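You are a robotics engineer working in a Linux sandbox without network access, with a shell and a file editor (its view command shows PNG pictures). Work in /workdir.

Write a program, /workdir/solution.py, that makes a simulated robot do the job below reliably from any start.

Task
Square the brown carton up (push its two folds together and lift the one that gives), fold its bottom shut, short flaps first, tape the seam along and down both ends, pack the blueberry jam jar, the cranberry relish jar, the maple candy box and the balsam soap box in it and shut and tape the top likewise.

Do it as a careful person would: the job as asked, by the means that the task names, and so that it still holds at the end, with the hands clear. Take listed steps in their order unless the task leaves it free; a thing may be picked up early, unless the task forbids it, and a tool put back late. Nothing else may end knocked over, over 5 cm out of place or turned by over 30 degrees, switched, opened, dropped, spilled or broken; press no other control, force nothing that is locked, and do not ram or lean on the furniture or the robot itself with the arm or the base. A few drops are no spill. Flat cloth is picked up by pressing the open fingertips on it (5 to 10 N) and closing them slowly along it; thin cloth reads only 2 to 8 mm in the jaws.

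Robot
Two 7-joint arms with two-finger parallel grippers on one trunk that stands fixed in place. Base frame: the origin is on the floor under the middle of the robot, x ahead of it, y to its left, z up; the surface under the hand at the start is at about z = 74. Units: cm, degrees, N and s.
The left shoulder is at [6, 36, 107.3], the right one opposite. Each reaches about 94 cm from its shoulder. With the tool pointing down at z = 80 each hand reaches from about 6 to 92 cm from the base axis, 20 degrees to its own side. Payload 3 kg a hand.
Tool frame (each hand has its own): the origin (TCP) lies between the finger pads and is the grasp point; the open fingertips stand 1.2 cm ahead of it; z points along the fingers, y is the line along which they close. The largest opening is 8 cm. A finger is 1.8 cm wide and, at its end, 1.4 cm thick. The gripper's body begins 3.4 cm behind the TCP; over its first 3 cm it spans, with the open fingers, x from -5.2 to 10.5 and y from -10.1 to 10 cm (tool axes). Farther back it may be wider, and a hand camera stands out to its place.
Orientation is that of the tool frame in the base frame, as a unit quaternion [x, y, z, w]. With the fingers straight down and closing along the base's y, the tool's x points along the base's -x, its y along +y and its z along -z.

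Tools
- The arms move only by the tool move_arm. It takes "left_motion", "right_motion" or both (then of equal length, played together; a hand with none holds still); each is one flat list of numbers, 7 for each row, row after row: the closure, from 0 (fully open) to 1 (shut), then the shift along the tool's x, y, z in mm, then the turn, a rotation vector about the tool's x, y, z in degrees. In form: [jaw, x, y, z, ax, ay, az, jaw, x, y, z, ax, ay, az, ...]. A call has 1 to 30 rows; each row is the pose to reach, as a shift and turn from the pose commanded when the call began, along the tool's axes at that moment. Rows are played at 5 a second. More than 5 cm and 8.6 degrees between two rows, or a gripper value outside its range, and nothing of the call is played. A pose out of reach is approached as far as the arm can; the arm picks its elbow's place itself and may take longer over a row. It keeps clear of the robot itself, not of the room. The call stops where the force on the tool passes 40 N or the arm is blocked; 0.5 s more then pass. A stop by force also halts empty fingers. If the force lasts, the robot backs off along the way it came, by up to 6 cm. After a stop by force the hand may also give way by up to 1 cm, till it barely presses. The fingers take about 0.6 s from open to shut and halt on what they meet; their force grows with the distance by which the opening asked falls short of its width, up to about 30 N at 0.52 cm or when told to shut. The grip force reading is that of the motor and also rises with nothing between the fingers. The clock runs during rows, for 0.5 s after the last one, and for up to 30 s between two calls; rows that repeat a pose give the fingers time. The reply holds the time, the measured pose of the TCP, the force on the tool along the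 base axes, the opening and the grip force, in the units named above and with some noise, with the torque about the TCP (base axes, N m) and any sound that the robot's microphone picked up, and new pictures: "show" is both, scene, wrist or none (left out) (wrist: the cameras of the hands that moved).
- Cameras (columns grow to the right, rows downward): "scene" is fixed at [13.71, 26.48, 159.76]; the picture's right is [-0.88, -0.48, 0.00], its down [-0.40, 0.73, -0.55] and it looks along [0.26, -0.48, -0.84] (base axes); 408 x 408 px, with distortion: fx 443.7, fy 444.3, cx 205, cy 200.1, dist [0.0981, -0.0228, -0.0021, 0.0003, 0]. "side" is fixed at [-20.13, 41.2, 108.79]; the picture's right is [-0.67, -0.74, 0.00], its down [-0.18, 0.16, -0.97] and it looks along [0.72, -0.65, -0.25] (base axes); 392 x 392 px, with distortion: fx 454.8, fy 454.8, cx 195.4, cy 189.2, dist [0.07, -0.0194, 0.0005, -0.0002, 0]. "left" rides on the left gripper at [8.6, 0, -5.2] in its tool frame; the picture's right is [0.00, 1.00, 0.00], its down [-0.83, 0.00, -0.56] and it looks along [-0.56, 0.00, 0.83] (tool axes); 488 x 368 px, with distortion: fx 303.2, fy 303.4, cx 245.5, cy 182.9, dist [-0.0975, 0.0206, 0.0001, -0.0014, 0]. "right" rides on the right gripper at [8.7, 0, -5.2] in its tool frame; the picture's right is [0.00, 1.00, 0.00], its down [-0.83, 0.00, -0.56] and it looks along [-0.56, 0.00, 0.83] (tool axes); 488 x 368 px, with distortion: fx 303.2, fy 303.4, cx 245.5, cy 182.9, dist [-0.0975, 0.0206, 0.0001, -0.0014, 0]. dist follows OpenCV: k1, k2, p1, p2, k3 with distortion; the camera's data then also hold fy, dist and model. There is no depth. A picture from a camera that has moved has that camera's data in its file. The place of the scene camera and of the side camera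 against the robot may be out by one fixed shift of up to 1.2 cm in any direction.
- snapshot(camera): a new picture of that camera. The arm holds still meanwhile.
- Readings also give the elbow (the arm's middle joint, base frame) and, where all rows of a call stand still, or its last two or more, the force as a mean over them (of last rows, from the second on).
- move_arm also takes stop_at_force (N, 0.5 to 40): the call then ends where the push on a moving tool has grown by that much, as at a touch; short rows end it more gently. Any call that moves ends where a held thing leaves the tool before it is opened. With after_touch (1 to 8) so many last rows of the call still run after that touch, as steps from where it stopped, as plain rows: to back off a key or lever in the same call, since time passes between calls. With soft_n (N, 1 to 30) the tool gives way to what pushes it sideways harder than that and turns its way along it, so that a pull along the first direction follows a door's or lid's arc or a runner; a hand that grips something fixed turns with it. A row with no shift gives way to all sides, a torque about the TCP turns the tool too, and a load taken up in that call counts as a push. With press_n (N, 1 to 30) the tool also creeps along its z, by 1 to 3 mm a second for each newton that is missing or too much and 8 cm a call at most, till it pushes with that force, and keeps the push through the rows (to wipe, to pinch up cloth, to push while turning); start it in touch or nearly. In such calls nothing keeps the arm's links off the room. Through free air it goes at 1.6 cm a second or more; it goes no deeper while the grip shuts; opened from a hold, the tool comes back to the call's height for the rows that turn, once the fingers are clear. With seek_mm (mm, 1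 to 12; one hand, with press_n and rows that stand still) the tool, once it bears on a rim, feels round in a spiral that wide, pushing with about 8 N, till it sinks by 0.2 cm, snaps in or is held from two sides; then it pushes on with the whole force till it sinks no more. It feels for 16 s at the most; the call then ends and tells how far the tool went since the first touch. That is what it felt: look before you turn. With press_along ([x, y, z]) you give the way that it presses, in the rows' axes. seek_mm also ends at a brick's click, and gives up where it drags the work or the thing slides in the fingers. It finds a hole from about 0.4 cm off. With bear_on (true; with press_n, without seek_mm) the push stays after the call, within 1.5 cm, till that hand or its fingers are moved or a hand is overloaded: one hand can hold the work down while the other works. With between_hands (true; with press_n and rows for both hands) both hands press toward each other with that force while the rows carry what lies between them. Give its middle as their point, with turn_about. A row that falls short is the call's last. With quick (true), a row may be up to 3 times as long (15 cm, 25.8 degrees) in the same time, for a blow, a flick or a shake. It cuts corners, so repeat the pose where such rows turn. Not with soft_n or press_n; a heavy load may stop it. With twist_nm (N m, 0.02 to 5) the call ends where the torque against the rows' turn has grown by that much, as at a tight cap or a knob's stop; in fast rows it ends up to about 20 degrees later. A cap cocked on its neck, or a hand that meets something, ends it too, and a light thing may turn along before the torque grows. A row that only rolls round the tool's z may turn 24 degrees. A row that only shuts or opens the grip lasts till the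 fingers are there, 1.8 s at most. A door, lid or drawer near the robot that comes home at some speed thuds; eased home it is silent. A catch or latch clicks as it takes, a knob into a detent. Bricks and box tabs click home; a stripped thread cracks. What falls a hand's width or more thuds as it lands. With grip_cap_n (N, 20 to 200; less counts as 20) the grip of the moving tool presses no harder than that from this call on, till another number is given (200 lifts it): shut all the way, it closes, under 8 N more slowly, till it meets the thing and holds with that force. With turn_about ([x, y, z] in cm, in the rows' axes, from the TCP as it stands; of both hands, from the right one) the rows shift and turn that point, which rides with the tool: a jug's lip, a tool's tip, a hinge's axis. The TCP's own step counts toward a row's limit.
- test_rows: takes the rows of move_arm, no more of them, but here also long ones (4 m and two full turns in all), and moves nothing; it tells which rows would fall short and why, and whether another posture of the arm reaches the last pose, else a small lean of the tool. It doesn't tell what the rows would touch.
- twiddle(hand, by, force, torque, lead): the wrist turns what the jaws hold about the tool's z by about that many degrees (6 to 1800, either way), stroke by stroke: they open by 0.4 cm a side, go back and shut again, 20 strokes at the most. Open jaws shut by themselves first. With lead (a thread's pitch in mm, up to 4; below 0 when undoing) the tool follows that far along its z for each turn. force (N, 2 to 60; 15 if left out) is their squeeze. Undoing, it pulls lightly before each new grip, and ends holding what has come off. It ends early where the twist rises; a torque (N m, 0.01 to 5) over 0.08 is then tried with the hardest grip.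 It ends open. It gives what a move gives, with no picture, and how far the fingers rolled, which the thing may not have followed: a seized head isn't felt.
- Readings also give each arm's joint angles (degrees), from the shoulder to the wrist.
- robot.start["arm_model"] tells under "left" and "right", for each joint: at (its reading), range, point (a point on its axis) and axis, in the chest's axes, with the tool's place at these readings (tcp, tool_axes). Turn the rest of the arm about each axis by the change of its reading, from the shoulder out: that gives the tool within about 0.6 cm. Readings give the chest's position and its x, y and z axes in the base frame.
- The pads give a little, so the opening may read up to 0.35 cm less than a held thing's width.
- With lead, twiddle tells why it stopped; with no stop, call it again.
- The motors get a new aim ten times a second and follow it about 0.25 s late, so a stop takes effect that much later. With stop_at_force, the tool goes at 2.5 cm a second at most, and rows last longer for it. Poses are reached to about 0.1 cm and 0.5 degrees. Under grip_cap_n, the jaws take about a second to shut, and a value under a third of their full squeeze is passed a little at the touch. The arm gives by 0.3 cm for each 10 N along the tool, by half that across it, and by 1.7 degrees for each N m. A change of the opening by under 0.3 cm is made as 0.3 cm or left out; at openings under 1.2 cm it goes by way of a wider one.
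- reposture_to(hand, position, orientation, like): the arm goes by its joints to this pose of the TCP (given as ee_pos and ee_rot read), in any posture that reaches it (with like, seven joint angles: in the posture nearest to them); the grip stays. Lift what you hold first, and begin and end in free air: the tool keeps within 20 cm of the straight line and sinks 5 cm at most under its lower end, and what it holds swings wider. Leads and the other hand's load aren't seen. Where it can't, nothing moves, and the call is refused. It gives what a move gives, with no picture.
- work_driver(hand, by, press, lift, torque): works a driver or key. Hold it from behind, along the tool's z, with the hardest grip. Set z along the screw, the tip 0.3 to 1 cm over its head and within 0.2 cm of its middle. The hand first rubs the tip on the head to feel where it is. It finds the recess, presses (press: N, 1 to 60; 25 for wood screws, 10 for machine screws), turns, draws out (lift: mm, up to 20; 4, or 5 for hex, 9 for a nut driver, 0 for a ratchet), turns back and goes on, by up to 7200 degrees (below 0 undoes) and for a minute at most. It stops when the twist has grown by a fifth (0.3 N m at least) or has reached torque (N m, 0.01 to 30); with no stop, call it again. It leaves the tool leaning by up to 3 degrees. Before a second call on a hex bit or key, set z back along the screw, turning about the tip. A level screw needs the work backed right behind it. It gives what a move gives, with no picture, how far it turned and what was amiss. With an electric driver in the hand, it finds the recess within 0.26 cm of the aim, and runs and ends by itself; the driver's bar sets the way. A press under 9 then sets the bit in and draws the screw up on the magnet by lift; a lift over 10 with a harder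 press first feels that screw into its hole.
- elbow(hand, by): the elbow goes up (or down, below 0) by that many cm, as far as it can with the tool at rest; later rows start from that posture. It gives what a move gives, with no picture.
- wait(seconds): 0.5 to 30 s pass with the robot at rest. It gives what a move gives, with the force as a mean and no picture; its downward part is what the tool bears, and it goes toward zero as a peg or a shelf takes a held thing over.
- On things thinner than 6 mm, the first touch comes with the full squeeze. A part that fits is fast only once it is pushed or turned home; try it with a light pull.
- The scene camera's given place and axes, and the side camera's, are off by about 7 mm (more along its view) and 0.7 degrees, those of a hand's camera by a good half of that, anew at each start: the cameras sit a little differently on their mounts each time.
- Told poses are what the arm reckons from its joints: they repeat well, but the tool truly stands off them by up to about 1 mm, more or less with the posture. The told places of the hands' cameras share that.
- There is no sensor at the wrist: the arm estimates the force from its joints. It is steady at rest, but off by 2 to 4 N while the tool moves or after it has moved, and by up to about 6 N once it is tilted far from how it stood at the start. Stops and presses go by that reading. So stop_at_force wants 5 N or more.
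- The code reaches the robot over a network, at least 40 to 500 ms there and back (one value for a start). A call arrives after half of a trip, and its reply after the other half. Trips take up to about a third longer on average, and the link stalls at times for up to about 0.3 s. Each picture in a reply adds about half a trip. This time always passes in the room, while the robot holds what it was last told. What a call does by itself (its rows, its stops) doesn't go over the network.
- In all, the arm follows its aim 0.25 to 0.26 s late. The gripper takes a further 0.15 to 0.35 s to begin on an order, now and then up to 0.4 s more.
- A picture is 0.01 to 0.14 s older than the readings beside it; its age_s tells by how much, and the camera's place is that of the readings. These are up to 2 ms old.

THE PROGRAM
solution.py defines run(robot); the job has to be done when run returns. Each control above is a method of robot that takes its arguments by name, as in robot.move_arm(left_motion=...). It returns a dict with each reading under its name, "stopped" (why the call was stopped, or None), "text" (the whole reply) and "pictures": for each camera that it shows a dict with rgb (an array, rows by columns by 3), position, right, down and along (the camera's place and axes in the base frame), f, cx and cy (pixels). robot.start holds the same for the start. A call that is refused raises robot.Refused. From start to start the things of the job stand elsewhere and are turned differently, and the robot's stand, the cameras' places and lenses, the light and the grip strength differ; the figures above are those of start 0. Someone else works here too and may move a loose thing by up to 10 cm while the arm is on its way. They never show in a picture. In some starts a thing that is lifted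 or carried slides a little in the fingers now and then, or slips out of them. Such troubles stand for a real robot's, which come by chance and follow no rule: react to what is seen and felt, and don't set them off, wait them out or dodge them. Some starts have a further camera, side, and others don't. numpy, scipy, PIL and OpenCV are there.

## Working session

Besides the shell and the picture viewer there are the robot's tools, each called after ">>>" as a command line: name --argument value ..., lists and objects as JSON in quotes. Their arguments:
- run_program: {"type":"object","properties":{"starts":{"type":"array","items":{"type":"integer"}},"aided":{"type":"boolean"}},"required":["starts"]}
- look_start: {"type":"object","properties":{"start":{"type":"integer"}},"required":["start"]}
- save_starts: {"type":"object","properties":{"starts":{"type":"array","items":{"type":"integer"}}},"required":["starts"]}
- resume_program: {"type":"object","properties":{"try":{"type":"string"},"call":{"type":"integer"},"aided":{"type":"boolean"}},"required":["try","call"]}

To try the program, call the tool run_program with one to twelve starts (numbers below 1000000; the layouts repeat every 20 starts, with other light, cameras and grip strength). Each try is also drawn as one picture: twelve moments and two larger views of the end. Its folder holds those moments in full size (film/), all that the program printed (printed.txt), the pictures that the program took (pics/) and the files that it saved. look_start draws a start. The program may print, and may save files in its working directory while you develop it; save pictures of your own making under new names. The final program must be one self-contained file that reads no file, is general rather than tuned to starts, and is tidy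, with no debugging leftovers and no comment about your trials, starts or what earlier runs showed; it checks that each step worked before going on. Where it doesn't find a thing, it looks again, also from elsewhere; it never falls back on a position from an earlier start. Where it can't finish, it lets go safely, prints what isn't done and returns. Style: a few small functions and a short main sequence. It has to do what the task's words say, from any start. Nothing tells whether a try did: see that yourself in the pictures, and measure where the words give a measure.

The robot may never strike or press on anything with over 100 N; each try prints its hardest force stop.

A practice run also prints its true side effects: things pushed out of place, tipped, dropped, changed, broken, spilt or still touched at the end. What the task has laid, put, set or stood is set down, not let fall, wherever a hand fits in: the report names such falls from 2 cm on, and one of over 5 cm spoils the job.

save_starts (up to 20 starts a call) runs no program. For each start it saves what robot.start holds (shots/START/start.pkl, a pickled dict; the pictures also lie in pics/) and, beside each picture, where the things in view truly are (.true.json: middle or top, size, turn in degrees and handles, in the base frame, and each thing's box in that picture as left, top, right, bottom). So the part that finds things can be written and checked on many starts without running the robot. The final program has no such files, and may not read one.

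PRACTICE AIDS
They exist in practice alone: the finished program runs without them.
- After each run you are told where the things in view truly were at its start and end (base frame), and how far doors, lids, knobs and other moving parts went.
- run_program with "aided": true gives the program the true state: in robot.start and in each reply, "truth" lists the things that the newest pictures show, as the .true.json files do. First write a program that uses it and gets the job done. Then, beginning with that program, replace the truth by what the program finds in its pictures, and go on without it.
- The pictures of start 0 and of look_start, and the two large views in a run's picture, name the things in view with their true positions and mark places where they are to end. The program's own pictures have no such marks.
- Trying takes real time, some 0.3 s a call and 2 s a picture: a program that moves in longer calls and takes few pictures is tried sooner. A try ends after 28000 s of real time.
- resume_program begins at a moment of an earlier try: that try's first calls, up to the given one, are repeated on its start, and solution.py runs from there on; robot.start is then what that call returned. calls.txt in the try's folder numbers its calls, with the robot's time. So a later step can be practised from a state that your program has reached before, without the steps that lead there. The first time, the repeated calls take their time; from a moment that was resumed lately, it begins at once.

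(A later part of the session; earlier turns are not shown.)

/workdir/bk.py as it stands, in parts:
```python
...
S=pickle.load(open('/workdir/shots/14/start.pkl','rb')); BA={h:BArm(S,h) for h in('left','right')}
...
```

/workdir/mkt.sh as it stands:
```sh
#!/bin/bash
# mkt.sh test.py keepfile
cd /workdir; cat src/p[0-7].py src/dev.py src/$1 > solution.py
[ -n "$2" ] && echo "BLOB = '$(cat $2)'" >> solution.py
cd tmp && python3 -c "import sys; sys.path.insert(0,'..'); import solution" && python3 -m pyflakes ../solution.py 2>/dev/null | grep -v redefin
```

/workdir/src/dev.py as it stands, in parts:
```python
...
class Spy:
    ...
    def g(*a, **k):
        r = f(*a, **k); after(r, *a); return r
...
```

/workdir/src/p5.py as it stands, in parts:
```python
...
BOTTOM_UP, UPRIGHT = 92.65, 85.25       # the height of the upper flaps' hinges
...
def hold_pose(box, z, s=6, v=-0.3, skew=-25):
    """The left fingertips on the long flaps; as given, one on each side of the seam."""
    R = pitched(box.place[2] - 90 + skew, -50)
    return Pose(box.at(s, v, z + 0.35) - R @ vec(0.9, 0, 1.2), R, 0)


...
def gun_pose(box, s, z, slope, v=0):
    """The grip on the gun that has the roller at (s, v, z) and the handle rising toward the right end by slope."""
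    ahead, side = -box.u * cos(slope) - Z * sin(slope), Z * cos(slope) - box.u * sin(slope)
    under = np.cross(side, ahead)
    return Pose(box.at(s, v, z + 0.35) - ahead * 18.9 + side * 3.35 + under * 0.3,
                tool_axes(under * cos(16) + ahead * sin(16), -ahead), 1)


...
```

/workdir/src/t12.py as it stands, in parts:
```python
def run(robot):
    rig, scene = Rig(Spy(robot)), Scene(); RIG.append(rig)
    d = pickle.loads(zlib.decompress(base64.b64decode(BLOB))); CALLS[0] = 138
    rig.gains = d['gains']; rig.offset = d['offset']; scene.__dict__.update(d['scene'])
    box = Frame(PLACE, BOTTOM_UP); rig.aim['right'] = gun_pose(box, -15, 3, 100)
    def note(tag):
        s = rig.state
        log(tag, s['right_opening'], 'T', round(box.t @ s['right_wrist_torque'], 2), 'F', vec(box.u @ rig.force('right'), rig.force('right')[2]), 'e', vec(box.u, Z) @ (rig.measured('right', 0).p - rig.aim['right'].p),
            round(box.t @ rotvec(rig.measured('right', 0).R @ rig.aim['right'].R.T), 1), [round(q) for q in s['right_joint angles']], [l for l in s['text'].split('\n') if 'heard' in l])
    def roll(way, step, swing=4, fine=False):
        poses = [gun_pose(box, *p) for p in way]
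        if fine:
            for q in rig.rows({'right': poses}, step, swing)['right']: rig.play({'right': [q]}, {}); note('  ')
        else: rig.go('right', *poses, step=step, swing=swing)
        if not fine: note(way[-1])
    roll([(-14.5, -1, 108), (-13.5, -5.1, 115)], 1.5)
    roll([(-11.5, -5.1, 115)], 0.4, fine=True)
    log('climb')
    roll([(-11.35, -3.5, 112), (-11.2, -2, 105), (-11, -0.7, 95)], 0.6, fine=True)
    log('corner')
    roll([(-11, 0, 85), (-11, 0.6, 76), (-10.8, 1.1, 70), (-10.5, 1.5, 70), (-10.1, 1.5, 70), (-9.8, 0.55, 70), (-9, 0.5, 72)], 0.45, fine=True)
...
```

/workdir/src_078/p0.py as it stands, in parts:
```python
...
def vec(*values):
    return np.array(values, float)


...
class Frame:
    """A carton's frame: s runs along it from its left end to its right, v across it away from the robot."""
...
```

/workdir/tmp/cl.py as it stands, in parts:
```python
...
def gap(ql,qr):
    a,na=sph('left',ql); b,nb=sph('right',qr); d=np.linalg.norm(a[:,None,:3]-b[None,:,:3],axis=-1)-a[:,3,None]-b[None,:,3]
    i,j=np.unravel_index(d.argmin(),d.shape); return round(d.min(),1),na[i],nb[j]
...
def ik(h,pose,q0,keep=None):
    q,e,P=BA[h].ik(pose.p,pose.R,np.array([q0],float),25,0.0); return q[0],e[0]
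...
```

```bash
cd /workdir; python3 - <<'E'
t=open('src/t12.py').read()
head=t[:t.index("    roll([(-14.5, -1, 108)")].replace("CALLS[0] = 138","CALLS[0] = 0").replace("BOTTOM_UP","HEIGHT")
open('src/t13h.py','w').write(head)
open('src/t13.py','w').write(head.replace("        if not fine: note(way[-1])\n","")+'''    for slope, s0, step in ((115, -14.5, 1.4), (115, -13.5, 0.4), (115, -15, 3.2), (125, -13.5, 0.4), (125, -14.5, 1.4), (100, -14.5, 1.4), (115, -14.5, 0.9), (115, -14.5, 1.4), (100, -15, 3.2), (135, -13.5, 0.4)):
        roll([(-14.5, -1, 108), (s0, -5.1, slope)], 1.5)
        roll([(-11.85, -5.1, slope)] * 3, step); note((slope, s0, step))
        roll([(-11.45, -3.7, slope - 1)], 0.6); note('      ')
        roll([(-17, -3, 112), (-16, 4, 100), (-10, 4, 70)], 1.5); roll([(-10, 0.55, 70)], 0.5); roll([(-10, 6, 70), (-15, 6, 100), (-15, 3, 100)], 1.5)
PLACE, HEIGHT = vec(42.37, -24.9, -107.15, 0), BOTTOM_UP
''')
E
./mkt.sh t13.py runs/081_start120/keep_3.txt; echo
```

```text
(no output)
```

>>> resume_program --try "081_start120" --call 166

```text
start 120: the program crashed; ended at 561 s after 55 calls; force stops 1, the hardest at 74 N; side effects: gift carton back bottom is still touched; gift carton front bottom is still touched; gift gun is still touched; picture: runs/082_start120/film.png
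truly, at the start (base frame, cm): brown carton middle [43.0, -19.0, 74.2], turned -90.0 degrees; blueberry jam jar middle [52.2, -3.2, 76.8], turned -174.0 degrees; brown carton inside top [38.0, -19.0, 81.8], turned -90.0 degrees; cranberry relish jar middle [48.5, 9.6, 76.8], turned 71.0 degrees; maple candy box middle [40.1, 0.4, 75.5], turned -177.0 degrees; balsam soap box middle [35.4, 9.4, 75.5], turned -167.0 degrees; brown carton back wall middle [43.0, -34.0, 75.1], turned to 178.0 degrees (shut 90.0, open 0.0); brown carton back top flap middle [52.4, -34.0, 75.1], turned to 0.0 degrees (shut 90.0, open 0.0); brown carton right wall middle [43.0, -37.5, 74.4], turned to 2.0 degrees (shut 90.0, open 0.0); brown carton right top flap middle [52.0, -37.5, 74.4], turned to -0.0 degrees (shut 90.0, open 0.0); brown carton back bottom flap middle [33.6, -34.0, 75.1], turned to 0.0 degrees (shut 90.0, open 0.0); brown carton right bottom flap middle [34.0, -37.5, 74.4], turned to -0.0 degrees (shut 90.0, open 0.0); brown carton front top flap middle [52.4, -19.0, 74.2], turned to 0.0 degrees (shut 90.0, open 0.0); brown carton left wall middle [43.0, -15.5, 74.8], turned to 2.0 degrees (shut 90.0, open 0.0); brown carton left top flap middle [52.0, -15.5, 74.8], turned to 0.0 degrees (shut 90.0, open 0.0); brown carton front bottom flap middle [33.6, -19.0, 74.2], turned to 0.0 degrees (shut 90.0, open 0.0)
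truly, at the end (base frame, cm): brown carton middle [34.9, -22.9, 87.1], turned -108.0 degrees; blueberry jam jar middle [67.9, 1.1, 76.8], turned -174.0 degrees; brown carton inside top [42.2, -25.3, 92.1], turned -108.0 degrees; cranberry relish jar middle [58.9, 7.1, 76.8], turned 76.0 degrees; maple candy box middle [49.0, 15.2, 75.5], turned -177.0 degrees; balsam soap box middle [35.3, 9.6, 75.5], turned -167.0 degrees; brown carton right bottom flap middle [39.8, -32.0, 92.2], turned to 92.2 degrees (shut 90.0, open 0.0); brown carton front bottom flap middle [38.5, -24.1, 92.7], turned to 89.5 degrees (shut 90.0, open 0.0); red tape gun middle [50.6, 0.8, 94.0], turned -108.0 degrees; brown carton back bottom flap middle [46.1, -25.9, 92.7], turned to 89.8 degrees (shut 90.0, open 0.0); brown carton right wall middle [38.8, -35.6, 87.1], turned to 92.4 degrees (shut 90.0, open 0.0); brown carton back wall middle [49.7, -27.1, 87.1], turned to 87.6 degrees (shut 90.0, open 0.0); brown carton left bottom flap middle [44.8, -18.0, 92.0], turned to 94.1 degrees (shut 90.0, open 0.0); brown carton right top flap middle [38.8, -35.6, 78.2], turned to -0.1 degrees (shut 90.0, open 0.0); brown carton left wall middle [45.8, -14.4, 87.1], turned to 92.4 degrees (shut 90.0, open 0.0); brown carton front top flap middle [34.9, -22.9, 77.8], turned to 0.1 degrees (shut 90.0, open 0.0)
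truly, parts that move: brown carton back wall turns from 90 (shut) to 0 (open) degrees: 178 at the start, 45 to 178 on the way, 87.6 at the end; brown carton back top flap turns from 90 (shut) to 0 (open) degrees: 0 at the start, 0 to 1.3 on the way, 0.9 at the end; brown carton right wall turns from 90 (shut) to 0 (open) degrees: 2 at the start, 2 to 135 on the way, 92.4 at the end; brown carton right top flap turns from 90 (shut) to 0 (open) degrees: -0 at the start, -0.1 to -0 on the way, -0.1 at the end; brown carton back bottom flap turns from 90 (shut) to 0 (open) degrees: 0 at the start, 0 to 90.5 on the way, 89.8 at the end; brown carton right bottom flap turns from 90 (shut) to 0 (open) degrees: -0 at the start, -0.1 to 151.6 on the way, 92.2 at the end; brown carton front top flap turns from 90 (shut) to 0 (open) degrees: 0 at the start, 0 to 0.8 on the way, 0.1 at the end; brown carton left wall turns from 90 (shut) to 0 (open) degrees: 2 at the start, 2 to 135 on the way, 92.4 at the end
Traceback (most recent call last):
  File "solution.py", line 1484, in run
    roll([(-14.5, -1, 108), (s0, -5.1, slope)], 1.5)
    ~~~~^^^^^^^^^^^^^^^^^^^^^^^^^^^^^^^^^^^^^^^^^^^^
  File "solution.py", line 1482, in roll
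    else: rig.go('right', *poses, step=step, swing=swing)
          ~~~~~~^^^^^^^^^^^^^^^^^^^^^^^^^^^^^^^^^^^^^^^^^
  File "solution.py", line 287, in go
    self.move({hand: way}, **options)
    ~~~~~~~~~^^^^^^^^^^^^^^^^^^^^^^^^
  File "solution.py", line 284, in move
    raise Trouble(problem)
<run_path>.Trouble: stopped in row 12 (left hand): the force on the tool passed its limit at 74 N (the readings are from after the stop) (hand on the other arm); the commanded pose is now the measured one
```

```bash
cd /workdir; grep -v "^ *!.*heard" runs/082_start120/log.txt | cut -c1-140 | sed 's/  */ /g; s/ e \[[^]]*\]//'
```

```text
(115, -14.5, 1.4) 2.21 T 0.59 F [-1.75 -2.2 ] 1.0 [1, 45, 31, 78, 29, 120, 72] []
 2.26 T 0.55 F [-2.83 -2.9 ] 0.9 [0, 42, 31, 80, 30, 120, 71] []
(115, -13.5, 0.4) 2.21 T 0.5 F [-1.63 -3.2 ] 0.8 [1, 45, 30, 78, 29, 120, 72] []
 2.26 T 0.38 F [-2.81 -4. ] 0.9 [0, 42, 30, 79, 30, 121, 71] []
(115, -15, 3.2) 2.21 T 0.46 F [-2.84 -2.9 ] 0.8 [1, 45, 31, 78, 29, 120, 72] []
 2.26 T 0.56 F [-1.53 -2.5 ] 0.5 [0, 42, 31, 79, 29, 121, 72] []
(125, -13.5, 0.4) 2.24 T 0.54 F [-1.73 -2.9 ] 0.7 [6, 52, 29, 69, 28, 123, 84] ['heard: rip']
 2.29 T 0.55 F [-3.33 -2.6 ] 0.7 [5, 50, 30, 70, 29, 123, 83] []
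(125, -14.5, 1.4) 2.24 T 0.58 F [-1.73 -1.8 ] 0.8 [5, 52, 30, 69, 28, 122, 84] ['heard: rip']
 2.29 T 0.54 F [-2.35 -4.8 ] 0.6 [4, 50, 30, 71, 28, 123, 83] []
(100, -14.5, 1.4) 2.21 T 0.62 F [-1.42 -2.3 ] 0.9 [-9, 36, 35, 90, 29, 117, 55] []
 2.26 T 0.44 F [-0.33 -3.1 ] 0.9 [-10, 34, 35, 91, 30, 118, 54] []
(115, -14.5, 0.9) 2.24 T 0.64 F [-3.34 -2.9 ] 0.8 [0, 45, 33, 78, 28, 120, 73] []
 2.29 T 0.64 F [-1.98 -2.4 ] 0.7 [-2, 43, 33, 79, 28, 120, 72] []
(115, -14.5, 1.4) 2.24 T 0.56 F [-3.98 -3. ] 0.9 [-1, 45, 33, 79, 28, 119, 73] []
 2.29 T 0.45 F [-2.14 -4.6 ] 0.8 [-2, 43, 33, 79, 28, 120, 72] []
(100, -15, 3.2) 2.21 T 0.45 F [-1.34 -2.2 ] 0.8 [-10, 36, 36, 90, 28, 117, 56] []
 2.26 T 0.31 F [ 1.68 -5. ] 0.4 [-11, 34, 36, 90, 29, 118, 55] []
```

```bash
cd /workdir
ls runs/082_start120/film | tail -4; ls tmp/cl*.py; cat $(ls -t tmp/cl*.py | head -1) | cut -c1-220 | head -40
```

```text
08_282s.png
09_369s.png
10_468s.png
11_561s.png
tmp/cl.py
tmp/cl2.py
tmp/cl3.py
tmp/cl4.py
from cl import *
PATH=[(24,3,70,8),(8,4,90,7),(-6,4,90,7),(-15,3,100),(-13.5,-5.1,115),(-11,-0.7,95),(-9,.5,72),(0,.4,66),(12.9,-.3,66),(11.4,-.8,32),(10,-4.5,25),(20,-4,35)]
def mg(h,q): return np.minimum(q-BA[h].lo,BA[h].hi-q).min()
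def job(a):
    x,y,yaw,z=a; box=S.Frame(S.vec(x,y,yaw,0),z); q=np.array([-55,25,35,90,-7,145,-10.]); res=[]
    ql,e1=ik('left',S.hold_pose(box,0),[35,44,28,98,-120,22,113]); ql2,e2=ik('left',S.hold_pose(box,0,2,-5.8,-8),ql)
    for i,p in enumerate(PATH):
        q,e=ik('right',S.gun_pose(box,*p),q); res.append((gap(ql if i<7 else ql2,q)[0],min(mg('right',q),mg('left',ql),mg('left',ql2)),e+e1+e2,min(q[3],ql[3],ql2[3])))
    r=np.array(res); return '%4.1f/%2.0f/%2.0f%s'%(r[:,0].min(),r[:,1].min(),r[:,3].min(),'!' if r[:,2].max()>0.3 else ' ')
from multiprocessing import Pool
with Pool() as p:
  for z in (92.65,85.25):
    for x in (47,49):
      print('z',z,'x',x,'cols y=-24,-28,-32,-36')
      for yaw in (-95,-103,-111,-119): print(yaw,*p.map(job,[(x,y,yaw,z) for y in(-24,-28,-32,-36)]))
```

```bash
cd /workdir; cut -c1-200 tmp/cl.py | head -32; cat > tmp/cl5.py <<'E'
from cl import *
for place,z in (((42.4,-24.9,-107),92.65),((41.5,-23.5,-112),85.25),((46,-30.5,-114),92.65),((46.3,-24.5,-117),85.25),((42.4,-24,-100),92.65),((42.4,-24,-100),85.25)):
    box=S.Frame(S.vec(*place,0),z); out=[]
    for hold in ((6,-0.3,-25),(8,-0.3,-25),(6,-0.3,-15)):
        ql,e1=ik('left',S.hold_pose(box,0,*hold),[35,44,28,98,-120,22,113]); o=[]
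        for p in ((-13.5,-5.1,115),(-13.5,-5.1,125),(-13.5,-5.1,132),(-13.3,-4,123),(-13.3,-4,126)):
            q,e=ik('right',S.gun_pose(box,*p),[1,45,31,78,29,120,72]); g=gap(ql,q); o.append('%.1f'%g[0])
        print(place,z,hold,*o,g[1:],ql.round(0)[[4,6]],q.round(0)[[1,3,5,6]])
E
cd tmp; python3 cl5.py
```

```text
import sys; sys.path.insert(0,'/workdir'); import os; os.chdir('/workdir/tmp')
import solution as S
os.chdir('/workdir')
from bk import BA, np
HAND=np.array([[0,-7.5,-6.5,3.2],[0,-2.5,-6.5,3.2],[0,2.5,-6.5,3.2],[0,7.5,-6.5,3.2],[9,0,-6,2.5],[-3.5,0,-5,2],[0,0,-12,4.8],[0,0,-17,4.8],[0,0,-23,4.8]])
def sph(h,q):
    p,R,A,P=BA[h].fk(np.array([q],float)); P=P[0]; out=[];n=[]
    for a,b,k,rr,nm in((1,2,6,6.5,'up'),(2,3,1,6.5,'elb'),(3,4,6,5.8,'fore')):
        for t in np.arange(1,k+1)/k: out.append([*(P[a]*(1-t)+P[b]*t),rr]); n.append(f'{nm}{t:.1f}')
    for i,x in enumerate(HAND): out.append([*(p[0]+R[0]@x[:3]),x[3]]); n.append(f'h{i}')
    return np.array(out),n
def gap(ql,qr):
    a,na=sph('left',ql); b,nb=sph('right',qr); d=np.linalg.norm(a[:,None,:3]-b[None,:,:3],axis=-1)-a[:,3,None]-b[None,:,3]
    i,j=np.unravel_index(d.argmin(),d.shape); return round(d.min(),1),na[i],nb[j]
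def leaf(qr,c,yaw):
    b,nb=sph('right',qr); u=S.heading(yaw); t=S.heading(yaw+90)
    G=np.array([S.vec(*c,74)+u*s+t*(-9.65+19.3*k)+S.Z*26.5*k for s in np.arange(-21,21.1,1) for k in np.linspace(0,1,34)])
    d=np.linalg.norm(b[:,None,:3]-G,axis=-1).min(1)-b[:,3]; return round(d.min(),1),nb[d.argmin()]
def ik(h,pose,q0,keep=None):
    q,e,P=BA[h].ik(pose.p,pose.R,np.array([q0],float),25,0.0); return q[0],e[0]
if __name__=='__main__':
    print('69',gap([12,26,45,120,-123,22,117],[25,69,20,33,42,131,89]))
    print('101',gap([39,44,24,96,-118,21,112],[16,67,10,42,41,130,74]))
    print(BA['right'].fk(np.array([[16,67,10,42,41,130,74.]]))[3][0].round(1))
    def test(x,y,yaw,z=85.25,hold=(6,-0.3,-25),dz=-5.1,lf=((74,-33.3),-82)):
        box=S.Frame(S.vec(x,y,yaw,0),z)
        ql,el=ik('left',S.hold_pose(box,0,*hold),[35,44,28,98,-120,22,113]); qr,er=ik('right',S.gun_pose(box,-15,dz,115),[24,50,-4,62,43,129,66])
        return gap(ql,qr),leaf(qr,*lf),leaf(qr,(72.4,-17.2),-97),qr.round(),ql.round(),round(el+er,1)
    for a in ((46.9,-24.5,-111),(42.8,-24.3,-115),(42.5,-24.3,-112),(44,-24.3,-112),(42,-24.3,-108),(41.5,-24.3,-110),(42,-28,-110),(48,-24,-102),(48,-30,-102),(48,-34,-95),(48,-34,-105),(48,-38,-100)
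    print('bottom'); 
    for a in ((42.7,-14,-105),(42.5,-25,-107),(44,-25,-107),(48,-30,-100)): print(a,*test(*a,z=92.65))
(42.4, -24.9, -107) 92.65 (6, -0.3, -25) 6.4 3.6 0.8 4.7 3.7 ('fore1.0', 'fore0.2') [-102.  102.] [ 54.  64. 124.  88.]
(42.4, -24.9, -107) 92.65 (8, -0.3, -25) 6.0 2.9 0.2 4.1 3.0 ('fore1.0', 'fore0.2') [-100.  100.] [ 54.  64. 124.  88.]
(42.4, -24.9, -107) 92.65 (6, -0.3, -15) 6.9 3.5 0.9 4.6 3.6 ('fore1.0', 'fore0.2') [-97. 106.] [ 54.  64. 124.  88.]
(41.5, -23.5, -112) 85.25 (6, -0.3, -25) 8.3 5.3 2.3 6.4 5.5 ('fore1.0', 'fore0.3') [-121.  115.] [ 60.  64. 117.  85.]
(41.5, -23.5, -112) 85.25 (8, -0.3, -25) 8.1 5.1 1.9 6.4 5.3 ('fore1.0', 'fore0.2') [-118.  112.] [ 60.  64. 117.  85.]
(41.5, -23.5, -112) 85.25 (6, -0.3, -15) 9.2 6.0 3.0 7.4 6.2 ('fore1.0', 'fore0.2') [-112.  116.] [ 60.  64. 117.  85.]
(46, -30.5, -114) 92.65 (6, -0.3, -25) 5.6 1.1 -3.7 2.5 1.1 ('h8', 'elb1.0') [-95.  85.] [ 60.  52. 130.  90.]
(46, -30.5, -114) 92.65 (8, -0.3, -25) 4.7 0.4 -3.8 1.7 0.3 ('h8', 'elb1.0') [-93.  83.] [ 60.  52. 130.  90.]
(46, -30.5, -114) 92.65 (6, -0.3, -15) 4.9 0.9 -3.3 2.1 0.9 ('h8', 'elb1.0') [-93.  92.] [ 60.  52. 130.  90.]
(46.3, -24.5, -117) 85.25 (6, -0.3, -25) 6.1 -1.0 -7.5 2.6 -0.2 ('h7', 'elb1.0') [-122.  108.] [ 82.  29. 128.  99.]
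(46.3, -24.5, -117) 85.25 (8, -0.3, -25) 5.8 -1.8 -8.6 1.7 -1.0 ('h7', 'elb1.0') [-118.  105.] [ 82.  29. 128.  99.]
(46.3, -24.5, -117) 85.25 (6, -0.3, -15) 6.8 -1.5 -8.3 2.5 -0.7 ('h7', 'elb1.0') [-115.  110.] [ 82.  29. 128.  99.]
(42.4, -24, -100) 92.65 (6, -0.3, -25) 5.1 2.1 -0.6 3.4 2.3 ('fore1.0', 'fore0.2') [-99. 105.] [ 53.  66. 126.  86.]
(42.4, -24, -100) 92.65 (8, -0.3, -25) 4.8 1.5 -1.0 2.8 1.7 ('fore1.0', 'fore0.2') [-97. 103.] [ 53.  66. 126.  86.]
(42.4, -24, -100) 92.65 (6, -0.3, -15) 5.5 2.2 -0.6 3.3 2.3 ('fore1.0', 'fore0.2') [-93. 108.] [ 53.  66. 126.  86.]
(42.4, -24, -100) 85.25 (6, -0.3, -25) 6.4 3.5 0.3 4.8 3.8 ('fore1.0', 'fore0.2') [-110.  114.] [ 59.  66. 122.  82.]
(42.4, -24, -100) 85.25 (8, -0.3, -25) 6.4 3.2 0.2 4.7 3.5 ('fore1.0', 'fore0.2') [-107.  111.] [ 59.  66. 122.  82.]
(42.4, -24, -100) 85.25 (6, -0.3, -15) 7.3 3.8 0.7 5.2 4.1 ('fore1.0', 'fore0.2') [-102.  115.] [ 59.  66. 122.  82.]
```

View /workdir/runs/082_start120/film/11_561s.png

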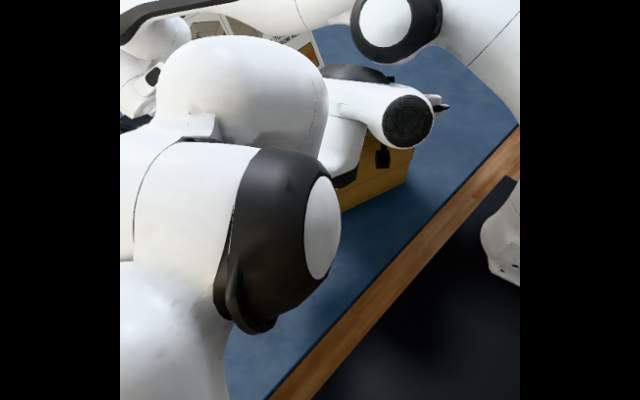

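```bash
cd /workdir; ls; cat mkf.sh mkd.sh mkt.sh; wc -l src/p*.py; cat src/p5.py
```

```text
bk.py
crop.py
cs.py
e1.py
e10.py
e11.py
e12.py
e13.py
e14.py
e15.py
e16.py
e17.py
e18.py
e19.py
e2.py
e20.py
e21.py
e22.py
e23.py
e24.py
e25.py
e3.py
e4.py
e5.py
e6.py
e7.py
e8.py
e9.py
eb2.py
ebase.py
k1.py
k2.py
k3.py
k4.py
kin.py
last.sh
lg.sh
lib0.py
log.txt
mk.sh
mkd.sh
mkf.sh
mkt.sh
pics
pr.sh
runs
sc.py
sc2.py
sc3.py
sc4.py
sc5.py
sc6.py
sc7.py
sc8.py
shots
solution.py
src
src_054
src_063
src_064
src_071
src_075
src_078
start0
sub.py
tmp
tools_c.py
tools_l.py
tools_m.py
tools_w.py
v1.py
v2.py
zoom.py
#!/bin/bash
# final build
cd /workdir; cat src/p[0-7].py | grep -v "^ *DEV(" > solution.py
cd tmp && python3 -c "import sys; sys.path.insert(0,'..'); import solution"; python3 -m pyflakes ../solution.py; wc -l ../solution.py; md5sum ../solution.py
#!/bin/bash
# mkd.sh [keep file]: dev build, optionally resuming after a kept step
cd /workdir; cat src/p[0-7].py src/dev.py > solution.py
[ -n "$1" ] && echo "BLOB = '$(cat $1)'" >> solution.py
cd tmp && python3 -c "import sys; sys.path.insert(0,'..'); import solution" && python3 -m pyflakes ../solution.py 2>/dev/null | grep -v redefin
#!/bin/bash
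# mkt.sh test.py keepfile
cd /workdir; cat src/p[0-7].py src/dev.py src/$1 > solution.py
[ -n "$2" ] && echo "BLOB = '$(cat $2)'" >> solution.py
cd tmp && python3 -c "import sys; sys.path.insert(0,'..'); import solution" && python3 -m pyflakes ../solution.py 2>/dev/null | grep -v redefin
   92 src/p0.py
   97 src/p1.py
  153 src/p2.py
  401 src/p3.py
  215 src/p4.py
  233 src/p5.py
  154 src/p6.py
   40 src/p7.py
 1385 total

# ---------------------------------------------------------------- folding and taping

BOTTOM_UP, UPRIGHT = 92.65, 85.25       # the height of the upper flaps' hinges
OVER_CARTON = [(24, 3, 70, 8), (8, 4, 90, 7), (-6, 4, 90, 7), (-15, 3, 100)]        # the gun's way to the left end
ELBOW_OUT = (-55, 10, 35, 115, 0, 70, 50)       # keeps the right arm off the left hand while taping


def outline(z):
    return Shape(oblong(22.7, 15.7, z), 'warm', 'not warm')


def find_box(rig, scene, z, shape=None, good=0.6):
    """Looks where the carton stands, shut or of the shape given. Returns its frame at the hinges' height z."""
    place = locate(rig, scene, shape or outline(z + 0.35), scene.carton * vec(1, 1, 1, 0), good=good)
    if place is None:
        raise Trouble('the carton is not as it should be')
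    scene.carton = place
    return Frame(place, z)


def find_end(rig, scene, box):
    """Finds the carton by its right end wall, which looks the same however the long flaps stand."""
    foot = [(11.35, v, TABLE, 1, 0) for v in np.linspace(-6.5, 6.5, 12)]
    corners = [(11.35, 7.85 * side, z, 0, side) for side in (-1, 1) for z in np.linspace(TABLE + 1, box.z - 2, 9)]
    view = rig.look('right', box.at(27, 0, 24), box.place[2] + 250)
    place, score = fit([view], Shape(np.array(foot + corners), 'warm', 'table'), scene.carton, vec(6, 6, 15, 0))
    if score > 0.6:
        scene.carton = place


def patch(box, s, v, z):
    steps = np.linspace(-1.5, 1.5, 9)
    return np.array([[box.at(s + a, v + b, z) for a in steps] for b in steps])


def covered(view, box, *point):
    """The share of a patch around this point of the carton's frame that shows card."""
    return view.sample(view.masks['warm'], patch(box, *point)).mean()


def flap_pose(box, hand, long, angle, face, gap=0):
    """Fingers on the outside (face 1) or the inside (face -1) of a flap that leans inward by angle."""
    inward = -SIDE[hand] * (box.t if long else box.u)
    station = SIDE[hand] * (2 - max(angle, 0) / 17)       # the hands pass each other as the long flaps come down
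    hinge = box.at(station, 7.5 * SIDE[hand]) if long else box.at(11 * SIDE[hand], 0, -0.35)
    lean = 28 + (hand == 'right') * np.clip(face * angle / 5, 0, 12) if long else 35
    R = tool_axes(inward * sin(lean) - Z * cos(lean), -box.t)
    if hand == 'right' and not long:
        R = turn(box.u, -18) @ R
    along, normal = Z * cos(angle) + inward * sin(angle), face * (Z * sin(angle) - inward * cos(angle))
    steep = -R[:, 2] @ normal
    if steep > 0:       # the fingertips touch the flap's face
        reach, off = 6.5 - min(2, 3 * steep), vec(0.9, 1.4) @ abs(normal @ R[:, :2])
    else:       # the fingers' sides touch its edge
        reach, off = 6.5, ((0.9 if long else 1.9) - 1.1 * steep) / (-R[:, 2] @ along)
    return Pose(hinge + along * reach + normal * (off + gap + 0.35 * (face > 0)) - R[:, 2] * 1.2, R, 0 if long else 1)


def sweep(rig, box, long, face, angles, step=1, **options):
    """Both hands bend a pair of flaps through these angles. Returns why they stopped short, or None."""
    return rig.attempt({h: [flap_pose(box, h, long, a, face) for a in angles] for h in HANDS}, step=step, **options)


def tuck_pose(box, hand, angle, gap=0):
    """The inner one of the open fingers on a short flap, so that it can follow the flap into the carton."""
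    inward = -SIDE[hand] * box.u
    R = turn(box.u, -22 * (hand == 'right')) @ tool_axes(inward * sin(12) - Z * cos(12), -box.t)
    along, normal = Z * cos(angle) + inward * sin(angle), Z * sin(angle) - inward * cos(angle)
    touch = box.at(11 * SIDE[hand], -2, -0.35) + along * (5 if angle < 75 else 3.6) + normal * (0.35 + gap)
    return Pose(touch - R @ vec(-0.9 * (hand == 'right'), SIDE[hand] * (5.4 if angle < 78 else 4), 1.2), R, 0)


def lift_pose(box, hand, angle, gap=0):
    """Fingers that reach in from the end under a short flap, and stay behind it as it comes up to angle."""
    outward = SIDE[hand] * box.u
    R = turn(box.u, -12 * (hand == 'right')) @ pitched(box.place[2] + 180, 50 * SIDE[hand])
    along, normal = Z * cos(angle) - outward * sin(angle), Z * sin(angle) + outward * cos(angle)
    tips = box.at(11 * SIDE[hand], 0, -0.35) + along * 5.5 + normal * np.interp(angle, (-90, -70, -45), (3.4, 2, 1.25))
    return Pose(tips + outward * gap - R[:, 2] * 1.2, R, 1)


def raise_short(rig, box):
    """Gets under the spread short flaps and bends them in so far that they spring back to upright."""
    rig.both(lambda h: [raised(lift_pose(box, h, -90, 4), 12), lift_pose(box, h, -90, 4)])
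    rig.both(lambda h: [lift_pose(box, h, a) for a in range(-90, 51, 10)], step=1.2)
    rig.both(lambda h: [lift_pose(box, h, 20), lift_pose(box, h, 0, 2), raised(lift_pose(box, h, 0, 4), 6)], step=1.5)


def fold_short(rig, box, extra):
    """Folds the short flaps in and holds them well past level so that they stay level. Fails if one sticks out."""
    rig.both(lambda h: [raised(tuck_pose(box, h, 0, 3), 8), tuck_pose(box, h, 0, 3)])
    angles = (0, 15, 30, 45, 60, 77, 79, 90, 105, 120, 135, 150)
    rig.both(lambda h: [tuck_pose(box, h, a) for a in (*angles, {'left': 165, 'right': 161}[h] + extra)], step=1)
    rig.wait(25)
    rig.both(lambda h: [tuck_pose(box, h, a) for a in (150, 130, 110, 90, 79)], step=1.5)
    rig.both(lambda h: [rig.here(h, Z * 12 + box.u * SIDE[h] * 4)], step=2.5)
    rig.rest('left')
    view = from_above(rig, at_height(box.place, 125) - X * 4.5)
    rig.rest('right')
    return all(min(covered(view, box, 15 * end, v, 2) for v in (-5, 0, 5)) < 0.5 for end in (-1, 1))


def hold_pose(box, z, s=6, v=-0.3, skew=-25):
    """The left fingertips on the long flaps; as given, one on each side of the seam."""
    R = pitched(box.place[2] - 90 + skew, -50)
    return Pose(box.at(s, v, z + 0.35) - R @ vec(0.9, 0, 1.2), R, 0)


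def hold_down(rig, box, *spot):
    """Bears on the long flaps with the left hand, at about 22 N, so that they stay shut and the carton stays put."""
    rig.go('left', hold_pose(box, -0.7, *spot), step=0.6)
    rig.go('left', rig.here('left', -Z * np.clip((22 - rig.force('left')[2]) * 0.04, -0.2, 0.8)))
    if rig.force('left')[2] < 8:
        raise Trouble('the left hand finds no flaps under it')


def fold_long(rig, box, start):
    """Folds the long flaps from the angle start and leaves the left hand on them. Fails if they catch."""
    def beside(hand, out, up):
        pose = flap_pose(box, hand, True, start, 1, 1.2)
        return pose._replace(p=pose.p + (box.t * SIDE[hand] * out + Z * up) * (start < 0))

    rig.both(lambda h: [beside(h, 0, 0)._replace(p=box.at(13 * SIDE[h], 13 * SIDE[h], 11.5)),
                        beside(h, 2.5, 5), beside(h, 2.5, 0), beside(h, 0, 0)])
    if sweep(rig, box, True, 1, range(start, 41, 10), step=0.8, stop_at_force=15) or sweep(rig, box, True, 1, (50, 60, 70, 80, 88, 96)):
        rig.both(lambda h: [rig.here(h, box.t * SIDE[h] * 2 + Z), rig.here(h, box.t * SIDE[h] * 4 + Z * 8)])
        rig.rest(*HANDS)
        return False
    rig.go('left', rig.here('left', Z * 3), hold_pose(box, 2.5, v=-1), hold_pose(box, -0.4), step=1, swing=6)
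    rig.go('right', rig.here('right', Z * 3 + box.t), rig.here('right', Z * 12 + box.t * 6), step=2)
    hold_down(rig, box)
    return True


def gun_pose(box, s, z, slope, v=0):
    """The grip on the gun that has the roller at (s, v, z) and the handle rising toward the right end by slope."""
    ahead, side = -box.u * cos(slope) - Z * sin(slope), Z * cos(slope) - box.u * sin(slope)
    under = np.cross(side, ahead)
    return Pose(box.at(s, v, z + 0.35) - ahead * 18.9 + side * 3.35 + under * 0.3,
                tool_axes(under * cos(16) + ahead * sin(16), -ahead), 1)


def check_seat(rig, scene, *way_back):
    """Lays the gun down again if it has slid in the jaws; when it sits right, its handle fills most of the picture."""
    view = rig.view('right')
    handle = np.maximum(view.masks['red'], view.light < 0.1)[:int(view.middle[1])]
    DEV('seat', handle.mean())
    if handle.mean() < 0.43:
        take_back(rig, scene, *way_back)


def lay_tape(rig, scene, z):
    """Rolls a strip up the left end, along the seam and down the right end, and tears it off. Tells whether it is in one piece.

    On the ends the push has to keep growing, since the gun yields in the jaws and does not spring back.
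    """
    def roll(way, step):
        carry(rig, scene, *[gun_pose(box, *point) for point in way], step=step, swing=6 if step > 2 else 4)
        DEV('roll', way[-1], rig.opening('right'), rig.state['right_gripper_force'], 'T', round(box.t @ rig.state['right_wrist_torque'], 2), 'F', vec(box.u @ rig.force('right'), rig.force('right')[2]), 'e', vec(box.u, Z) @ (rig.measured('right', 0).p - rig.aim['right'].p))

    if rig.resting('left') and not fold_long(rig, find_box(rig, scene, z, good=0.4), 0):
        raise Trouble('the long flaps do not fold shut')
    box = find_box(rig, scene, z, good=0.4)
    rig.swing('right', camera_at(at_height(scene.places[GUN], 112), 90), ELBOW_OUT)
    take(rig, scene, GUN)
    carry(rig, scene, raised(scene.grasp, 10))
    check_seat(rig, scene)
    roll(OVER_CARTON, 2.5)
    check_seat(rig, scene, *[gun_pose(box, *point) for point in OVER_CARTON[::-1]])
    roll([(-14.5, -1, 108), (-13.5, -5.1, 115)], 1.5)
    rig.heard = ''
    roll([(-11.85, -5.1, 115)] * 3, 0.4)
    roll([(-11.45, -3.7, 114), (-11.05, -2.2, 107), (-10.7, -0.8, 96)], 0.6)
    roll([(-10.45, 0, 85), (-10.3, 0.6, 76), (-10.2, 1.1, 70), (-10.1, 1.5, 70),
          (-9.8, 1.5, 70), (-9.5, 0.55, 70), (-8.8, 0.5, 72)], 0.45)
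    rig.go('left', hold_pose(box, 2), hold_pose(box, 2, 2, -5.8, -12), step=1.5)
    hold_down(rig, box, 2, -5.8, -12)
    roll([(-5, 0.4, 66), (10.6, 0.4, 66)], 0.8)
    roll([(11.4, 0.9, 68), (12.3, 0.9, 68), (12.9, 0.4, 68), (12.9, -0.3, 66), (11.5, -0.8, 62), (11.4, -0.8, 32)], 0.75)
    roll([(10.6, -0.6, 28), (10, -0.4, 25), (10, -4.5, 25)], 0.5)
    whole = 'snap' not in rig.heard
    roll([(15, -4.5, 25), (20, -4, 35)], 0.8)
    roll(OVER_CARTON[:1], 2.5)
    rig.go('left', rig.here('left', Z * 5), rig.here('left', Z * 13 - box.u * 12), step=2)
    return whole


def taped(rig, box):
    """Whether tape, which is more saturated than card, lies along the seam and down both ends."""
    for end, yaw, pitch in ((0, 270, 34), (-1, 195, 15), (1, 250, 34)):
        view = rig.look('right', box.at(24 * end, 0, 26), box.place[2] + yaw, pitch)
        track = [(11.35 * end, z) for z in (-1.2, -1.9, -2.6, -3.3)] if end else [(s, 0.35) for s in range(-10, 11, 2)]
        sat = view.sample(view.sat, np.array([[box.at(s, v, z) for v in (-4.5, -0.8, 0.8, 4.5)] for s, z in track]))
        DEV('contrast', sat[:, 1:3].min(1) - sat[:, ::3].mean(1))
        if (sat[:, 1:3].min(1) - sat[:, ::3].mean(1)).min() < 0.05:
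            return False
    return True


def return_gun(rig, scene, zone):
    """Lays the gun where it belongs, or aside while that place is in the zone."""
    if scene.held is None:
        take(rig, scene, GUN)
        carry(rig, scene, raised(scene.grasp, 7.5))
    lay_down(rig, scene, spare_place(scene, GUN, zone, scene.gun_home), 10)


def seal(rig, scene, z, start, zone):
    """Folds the upper flaps shut from the angle start, short ones first, and tapes them."""
    spread = start < 0
    for extra in (0, 4, 8, 8):
        box = Frame(scene.carton, z)
        rig.rest(*HANDS)
        if spread:
            raise_short(rig, box)
        spread = not fold_short(rig, box, extra)
        if not spread and fold_long(rig, box, start):
            break
        find_end(rig, scene, box)
    else:
        raise Trouble('the flaps do not fold shut')
    for tries_left in (3, 2, 1, 0):
        whole = again(lay_tape, rig, scene, z)
        again(return_gun, rig, scene, zone)
        rig.rest(*HANDS)
        if taped(rig, find_box(rig, scene, z)) and (whole or not tries_left):
            return
    raise Trouble('the tape does not lie along the seam and down both ends')


def seal_bottom(rig, scene):
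    seal(rig, scene, BOTTOM_UP, 0, work_zone(scene.carton))
```

```bash
cd /workdir; diff src_078/p5.py src/p5.py; for i in 0 1 2 3 4 6 7; do diff src_078/p$i.py src/p$i.py; done; cat src/p2.py
```

```text
154c154
<     """Rolls a strip up the left end, along the seam and down the right end, and tears it off.
---
>     """Rolls a strip up the left end, along the seam and down the right end, and tears it off. Tells whether it is in one piece.
159a160
>         DEV('roll', way[-1], rig.opening('right'), rig.state['right_gripper_force'], 'T', round(box.t @ rig.state['right_wrist_torque'], 2), 'F', vec(box.u @ rig.force('right'), rig.force('right')[2]), 'e', vec(box.u, Z) @ (rig.measured('right', 0).p - rig.aim['right'].p))
171,173c172,176
<     roll([(-11.5, -5.1, 115)] * 3, 0.4)
<     roll([(-11.35, -3.5, 112), (-11.2, -2, 105), (-11, -0.7, 95)], 0.6)
<     roll([(-11, 0, 85), (-11, 0.6, 76), (-10.8, 1.1, 70), (-10.5, 1.5, 70), (-10.1, 1.5, 70), (-9.8, 0.55, 70), (-9, 0.5, 72)], 0.45)
---
>     rig.heard = ''
>     roll([(-11.85, -5.1, 115)] * 3, 0.4)
>     roll([(-11.45, -3.7, 114), (-11.05, -2.2, 107), (-10.7, -0.8, 96)], 0.6)
>     roll([(-10.45, 0, 85), (-10.3, 0.6, 76), (-10.2, 1.1, 70), (-10.1, 1.5, 70),
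>           (-9.8, 1.5, 70), (-9.5, 0.55, 70), (-8.8, 0.5, 72)], 0.45)
178a182
>     whole = 'snap' not in rig.heard
181a186
>     return whole
218,219c223,224
<     for _ in range(3):
<         again(lay_tape, rig, scene, z)
---
>     for tries_left in (3, 2, 1, 0):
>         whole = again(lay_tape, rig, scene, z)
222c227
<         if taped(rig, find_box(rig, scene, z)):
---
>         if taped(rig, find_box(rig, scene, z)) and (whole or not tries_left):
37c37
<         self.seen = None
---
>         self.seen, self.heard = None, ''
72a73
>         self.heard += ''.join(line for line in lines if line.startswith('heard'))

# ---------------------------------------------------------------- the arms

# A pose of a tool; what is left out stays as it is.
Pose = namedtuple('Pose', 'p R jaw', defaults=(None, None, None))
CAMERA = vec(8.65, 0, -5.2)         # a wrist camera's place in its tool's frame
ASIDE = {'left': vec(46, 22, 110), 'right': vec(46, -56, 110)}
ELBOW_UP = {'left': (20, 15, 10, 115, 0, 65, 0), 'right': (-20, -15, -10, 115, 0, 65, 0)}


def raised(pose, by):
    return pose._replace(p=pose.p + Z * by)


def azimuth(hand, point):
    """The direction from the hand's shoulder to a point."""
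    return np.degrees(np.arctan2(point[1] + 36 * SIDE[hand], point[0] - 6))


def camera_at(eye, yaw=180, pitch=34):
    """The pose that puts the wrist camera at eye; with this pitch it looks straight down."""
    R = pitched(yaw, pitch)
    return Pose(eye - R @ CAMERA, R, 0)


def from_above(rig, eye):
    return rig.look('right', eye, azimuth('right', eye) + 150)


class Rig:
    """Moves the two tools through poses in the base frame and takes pictures with them."""

    def __init__(self, robot):
        self.robot, self.state = robot, robot.start
        self.aim = {h: self.measured(h, 0) for h in HANDS}
        self.gains, self.offset = {}, {h: np.zeros(3) for h in HANDS}
        self.seen, self.heard = None, ''

    def measured(self, hand, jaw):
        return Pose(vec(*self.state[hand + '_ee_pos']), Rotation.from_quat(self.state[hand + '_ee_rot']).as_matrix(), jaw)

    def force(self, hand):
        return vec(*self.state[hand + '_contact_force'])

    def opening(self, hand):
        return self.state[hand + '_opening']

    def rows(self, ways, step, swing):
        """Cuts the hands' ways into rows of at most step cm and swing degrees, in time with each other."""
        rows = {h: [self.aim[h]] for h in ways}
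        for goals in zip_longest(*ways.values(), fillvalue=Pose()):
            legs = {h: (rows[h][-1], Pose(*(a if b is None else b for a, b in zip(rows[h][-1], goal))))
                    for h, goal in zip(ways, goals)}
            count = 1 + int(max(max(norm(b.p - a.p) / step, norm(rotvec(a.R.T @ b.R)) / swing) for a, b in legs.values()))
            for h, (a, b) in legs.items():
                spin = Rotation.from_matrix(a.R.T @ b.R).as_rotvec()
                rows[h] += [Pose(a.p + (b.p - a.p) * k, a.R @ Rotation.from_rotvec(spin * k).as_matrix(),
                                 a.jaw + (b.jaw - a.jaw) * k) for k in np.arange(1, count + 1) / count]
        return {h: r[1:] for h, r in rows.items()}

    def play(self, rows, options):
        """Plays up to 30 rows. Returns why they were not carried out in full, or None."""
        motions = {}
        for h, poses in rows.items():
            p, R, _ = self.aim[h]
            motions[h + '_motion'] = [float(v) for q in poses for v in (q.jaw, *(R.T @ (q.p - p) * 10), *rotvec(R.T @ q.R))]
        try:
            self.state = self.robot.move_arm(**motions, **options)
        except self.robot.Refused as why:
            return f'a move was refused: {why}'
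        self.aim.update({h: poses[-1] for h, poses in rows.items()})
        lines = self.state['text'].split('\n')
        self.heard += ''.join(line for line in lines if line.startswith('heard'))
        problem = self.state['stopped']
        for h in HANDS:
            now = self.measured(h, self.aim[h].jaw)
            short = [line for line in lines if line.startswith(h + ' hand out of reach')]
            if short and (norm(now.p - self.aim[h].p) > 1 or norm(rotvec(now.R.T @ self.aim[h].R)) > 5):
                problem = problem or short[0]
            if short or (self.state['stopped'] and (h in rows or 'measured' in self.state['stopped'])):
                self.aim[h] = now
        return problem

    def attempt(self, ways, step=3.5, swing=8, **options):
        """Moves the hands along their ways. Returns why they did not get to the end, or None."""
        rows = self.rows(ways, step, swing)
        for first in range(0, len(rows[next(iter(ways))]), 30):
            problem = self.play({h: r[first:first + 30] for h, r in rows.items()}, options)
            if problem:
                return problem

    def move(self, ways, **options):
        problem = self.attempt(ways, **options)
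        if problem:
            raise Trouble(problem)

    def go(self, hand, *way, **options):
        self.move({hand: way}, **options)

    def both(self, way, **options):
        """Moves both hands, each along way(hand)."""
        self.move({h: way(h) for h in HANDS}, **options)

    def here(self, hand, shift):
        return Pose(self.aim[hand].p + shift)

    def jaws(self, hands, jaw, force=200):
        for h in hands:
            self.aim[h] = self.aim[h]._replace(jaw=jaw)
        self.move({h: [Pose()] * 6 for h in hands}, grip_cap_n=force)

    def wait(self, seconds):
        self.state = self.robot.wait(seconds=seconds)

    def swing(self, hand, pose, like=None):
        """Takes a hand through free air to a pose, by its joints and into a good posture; from higher up if need be."""
        for _ in range(4):
            with suppress(self.robot.Refused):
                self.state = self.robot.reposture_to(hand=hand, position=pose.p.tolist(), like=list(like or ELBOW_UP[hand]),
                                                     orientation=Rotation.from_matrix(pose.R).as_quat().tolist())
                break
            self.attempt({hand: [self.here(hand, vec(1, 0, 5))]})
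        else:
            raise Trouble(f'the {hand} arm finds no way')
        self.aim[hand] = self.measured(hand, self.aim[hand].jaw)
        if self.state['stopped']:
            raise Trouble(self.state['stopped'])

    def resting(self, hand):
        return norm(self.aim[hand].p - ASIDE[hand]) < 0.5

    def rest(self, *hands):
        """Lifts hands over all things and puts them aside."""
        hands = [h for h in hands if not self.resting(h)]
        lifts = {h: [Pose(at_height(self.aim[h].p, max(self.aim[h].p[2], 107)))] for h in hands}
        problem = lifts and self.attempt(lifts, step=4.5)
        if problem and min(self.aim[h].p[2] for h in hands) < (103 if self.state['stopped'] else 93):
            raise Trouble(problem)
        for h in hands:
            self.swing(h, Pose(ASIDE[h], pitched(180)))

    def view(self, hand):
        picture = self.robot.snapshot(camera=hand)['pictures'][hand]
        if hand not in self.gains:
            self.gains[hand] = white_balance(picture)
        self.seen = View(picture, self.gains[hand], self.offset[hand])
        return self.seen

    def look(self, hand, eye, yaw=180, pitch=34):
        """A picture from eye, or from as near to it as the arm gets."""
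        self.attempt({hand: [camera_at(eye, yaw, pitch)]}, step=4.5)
        return self.view(hand)
```

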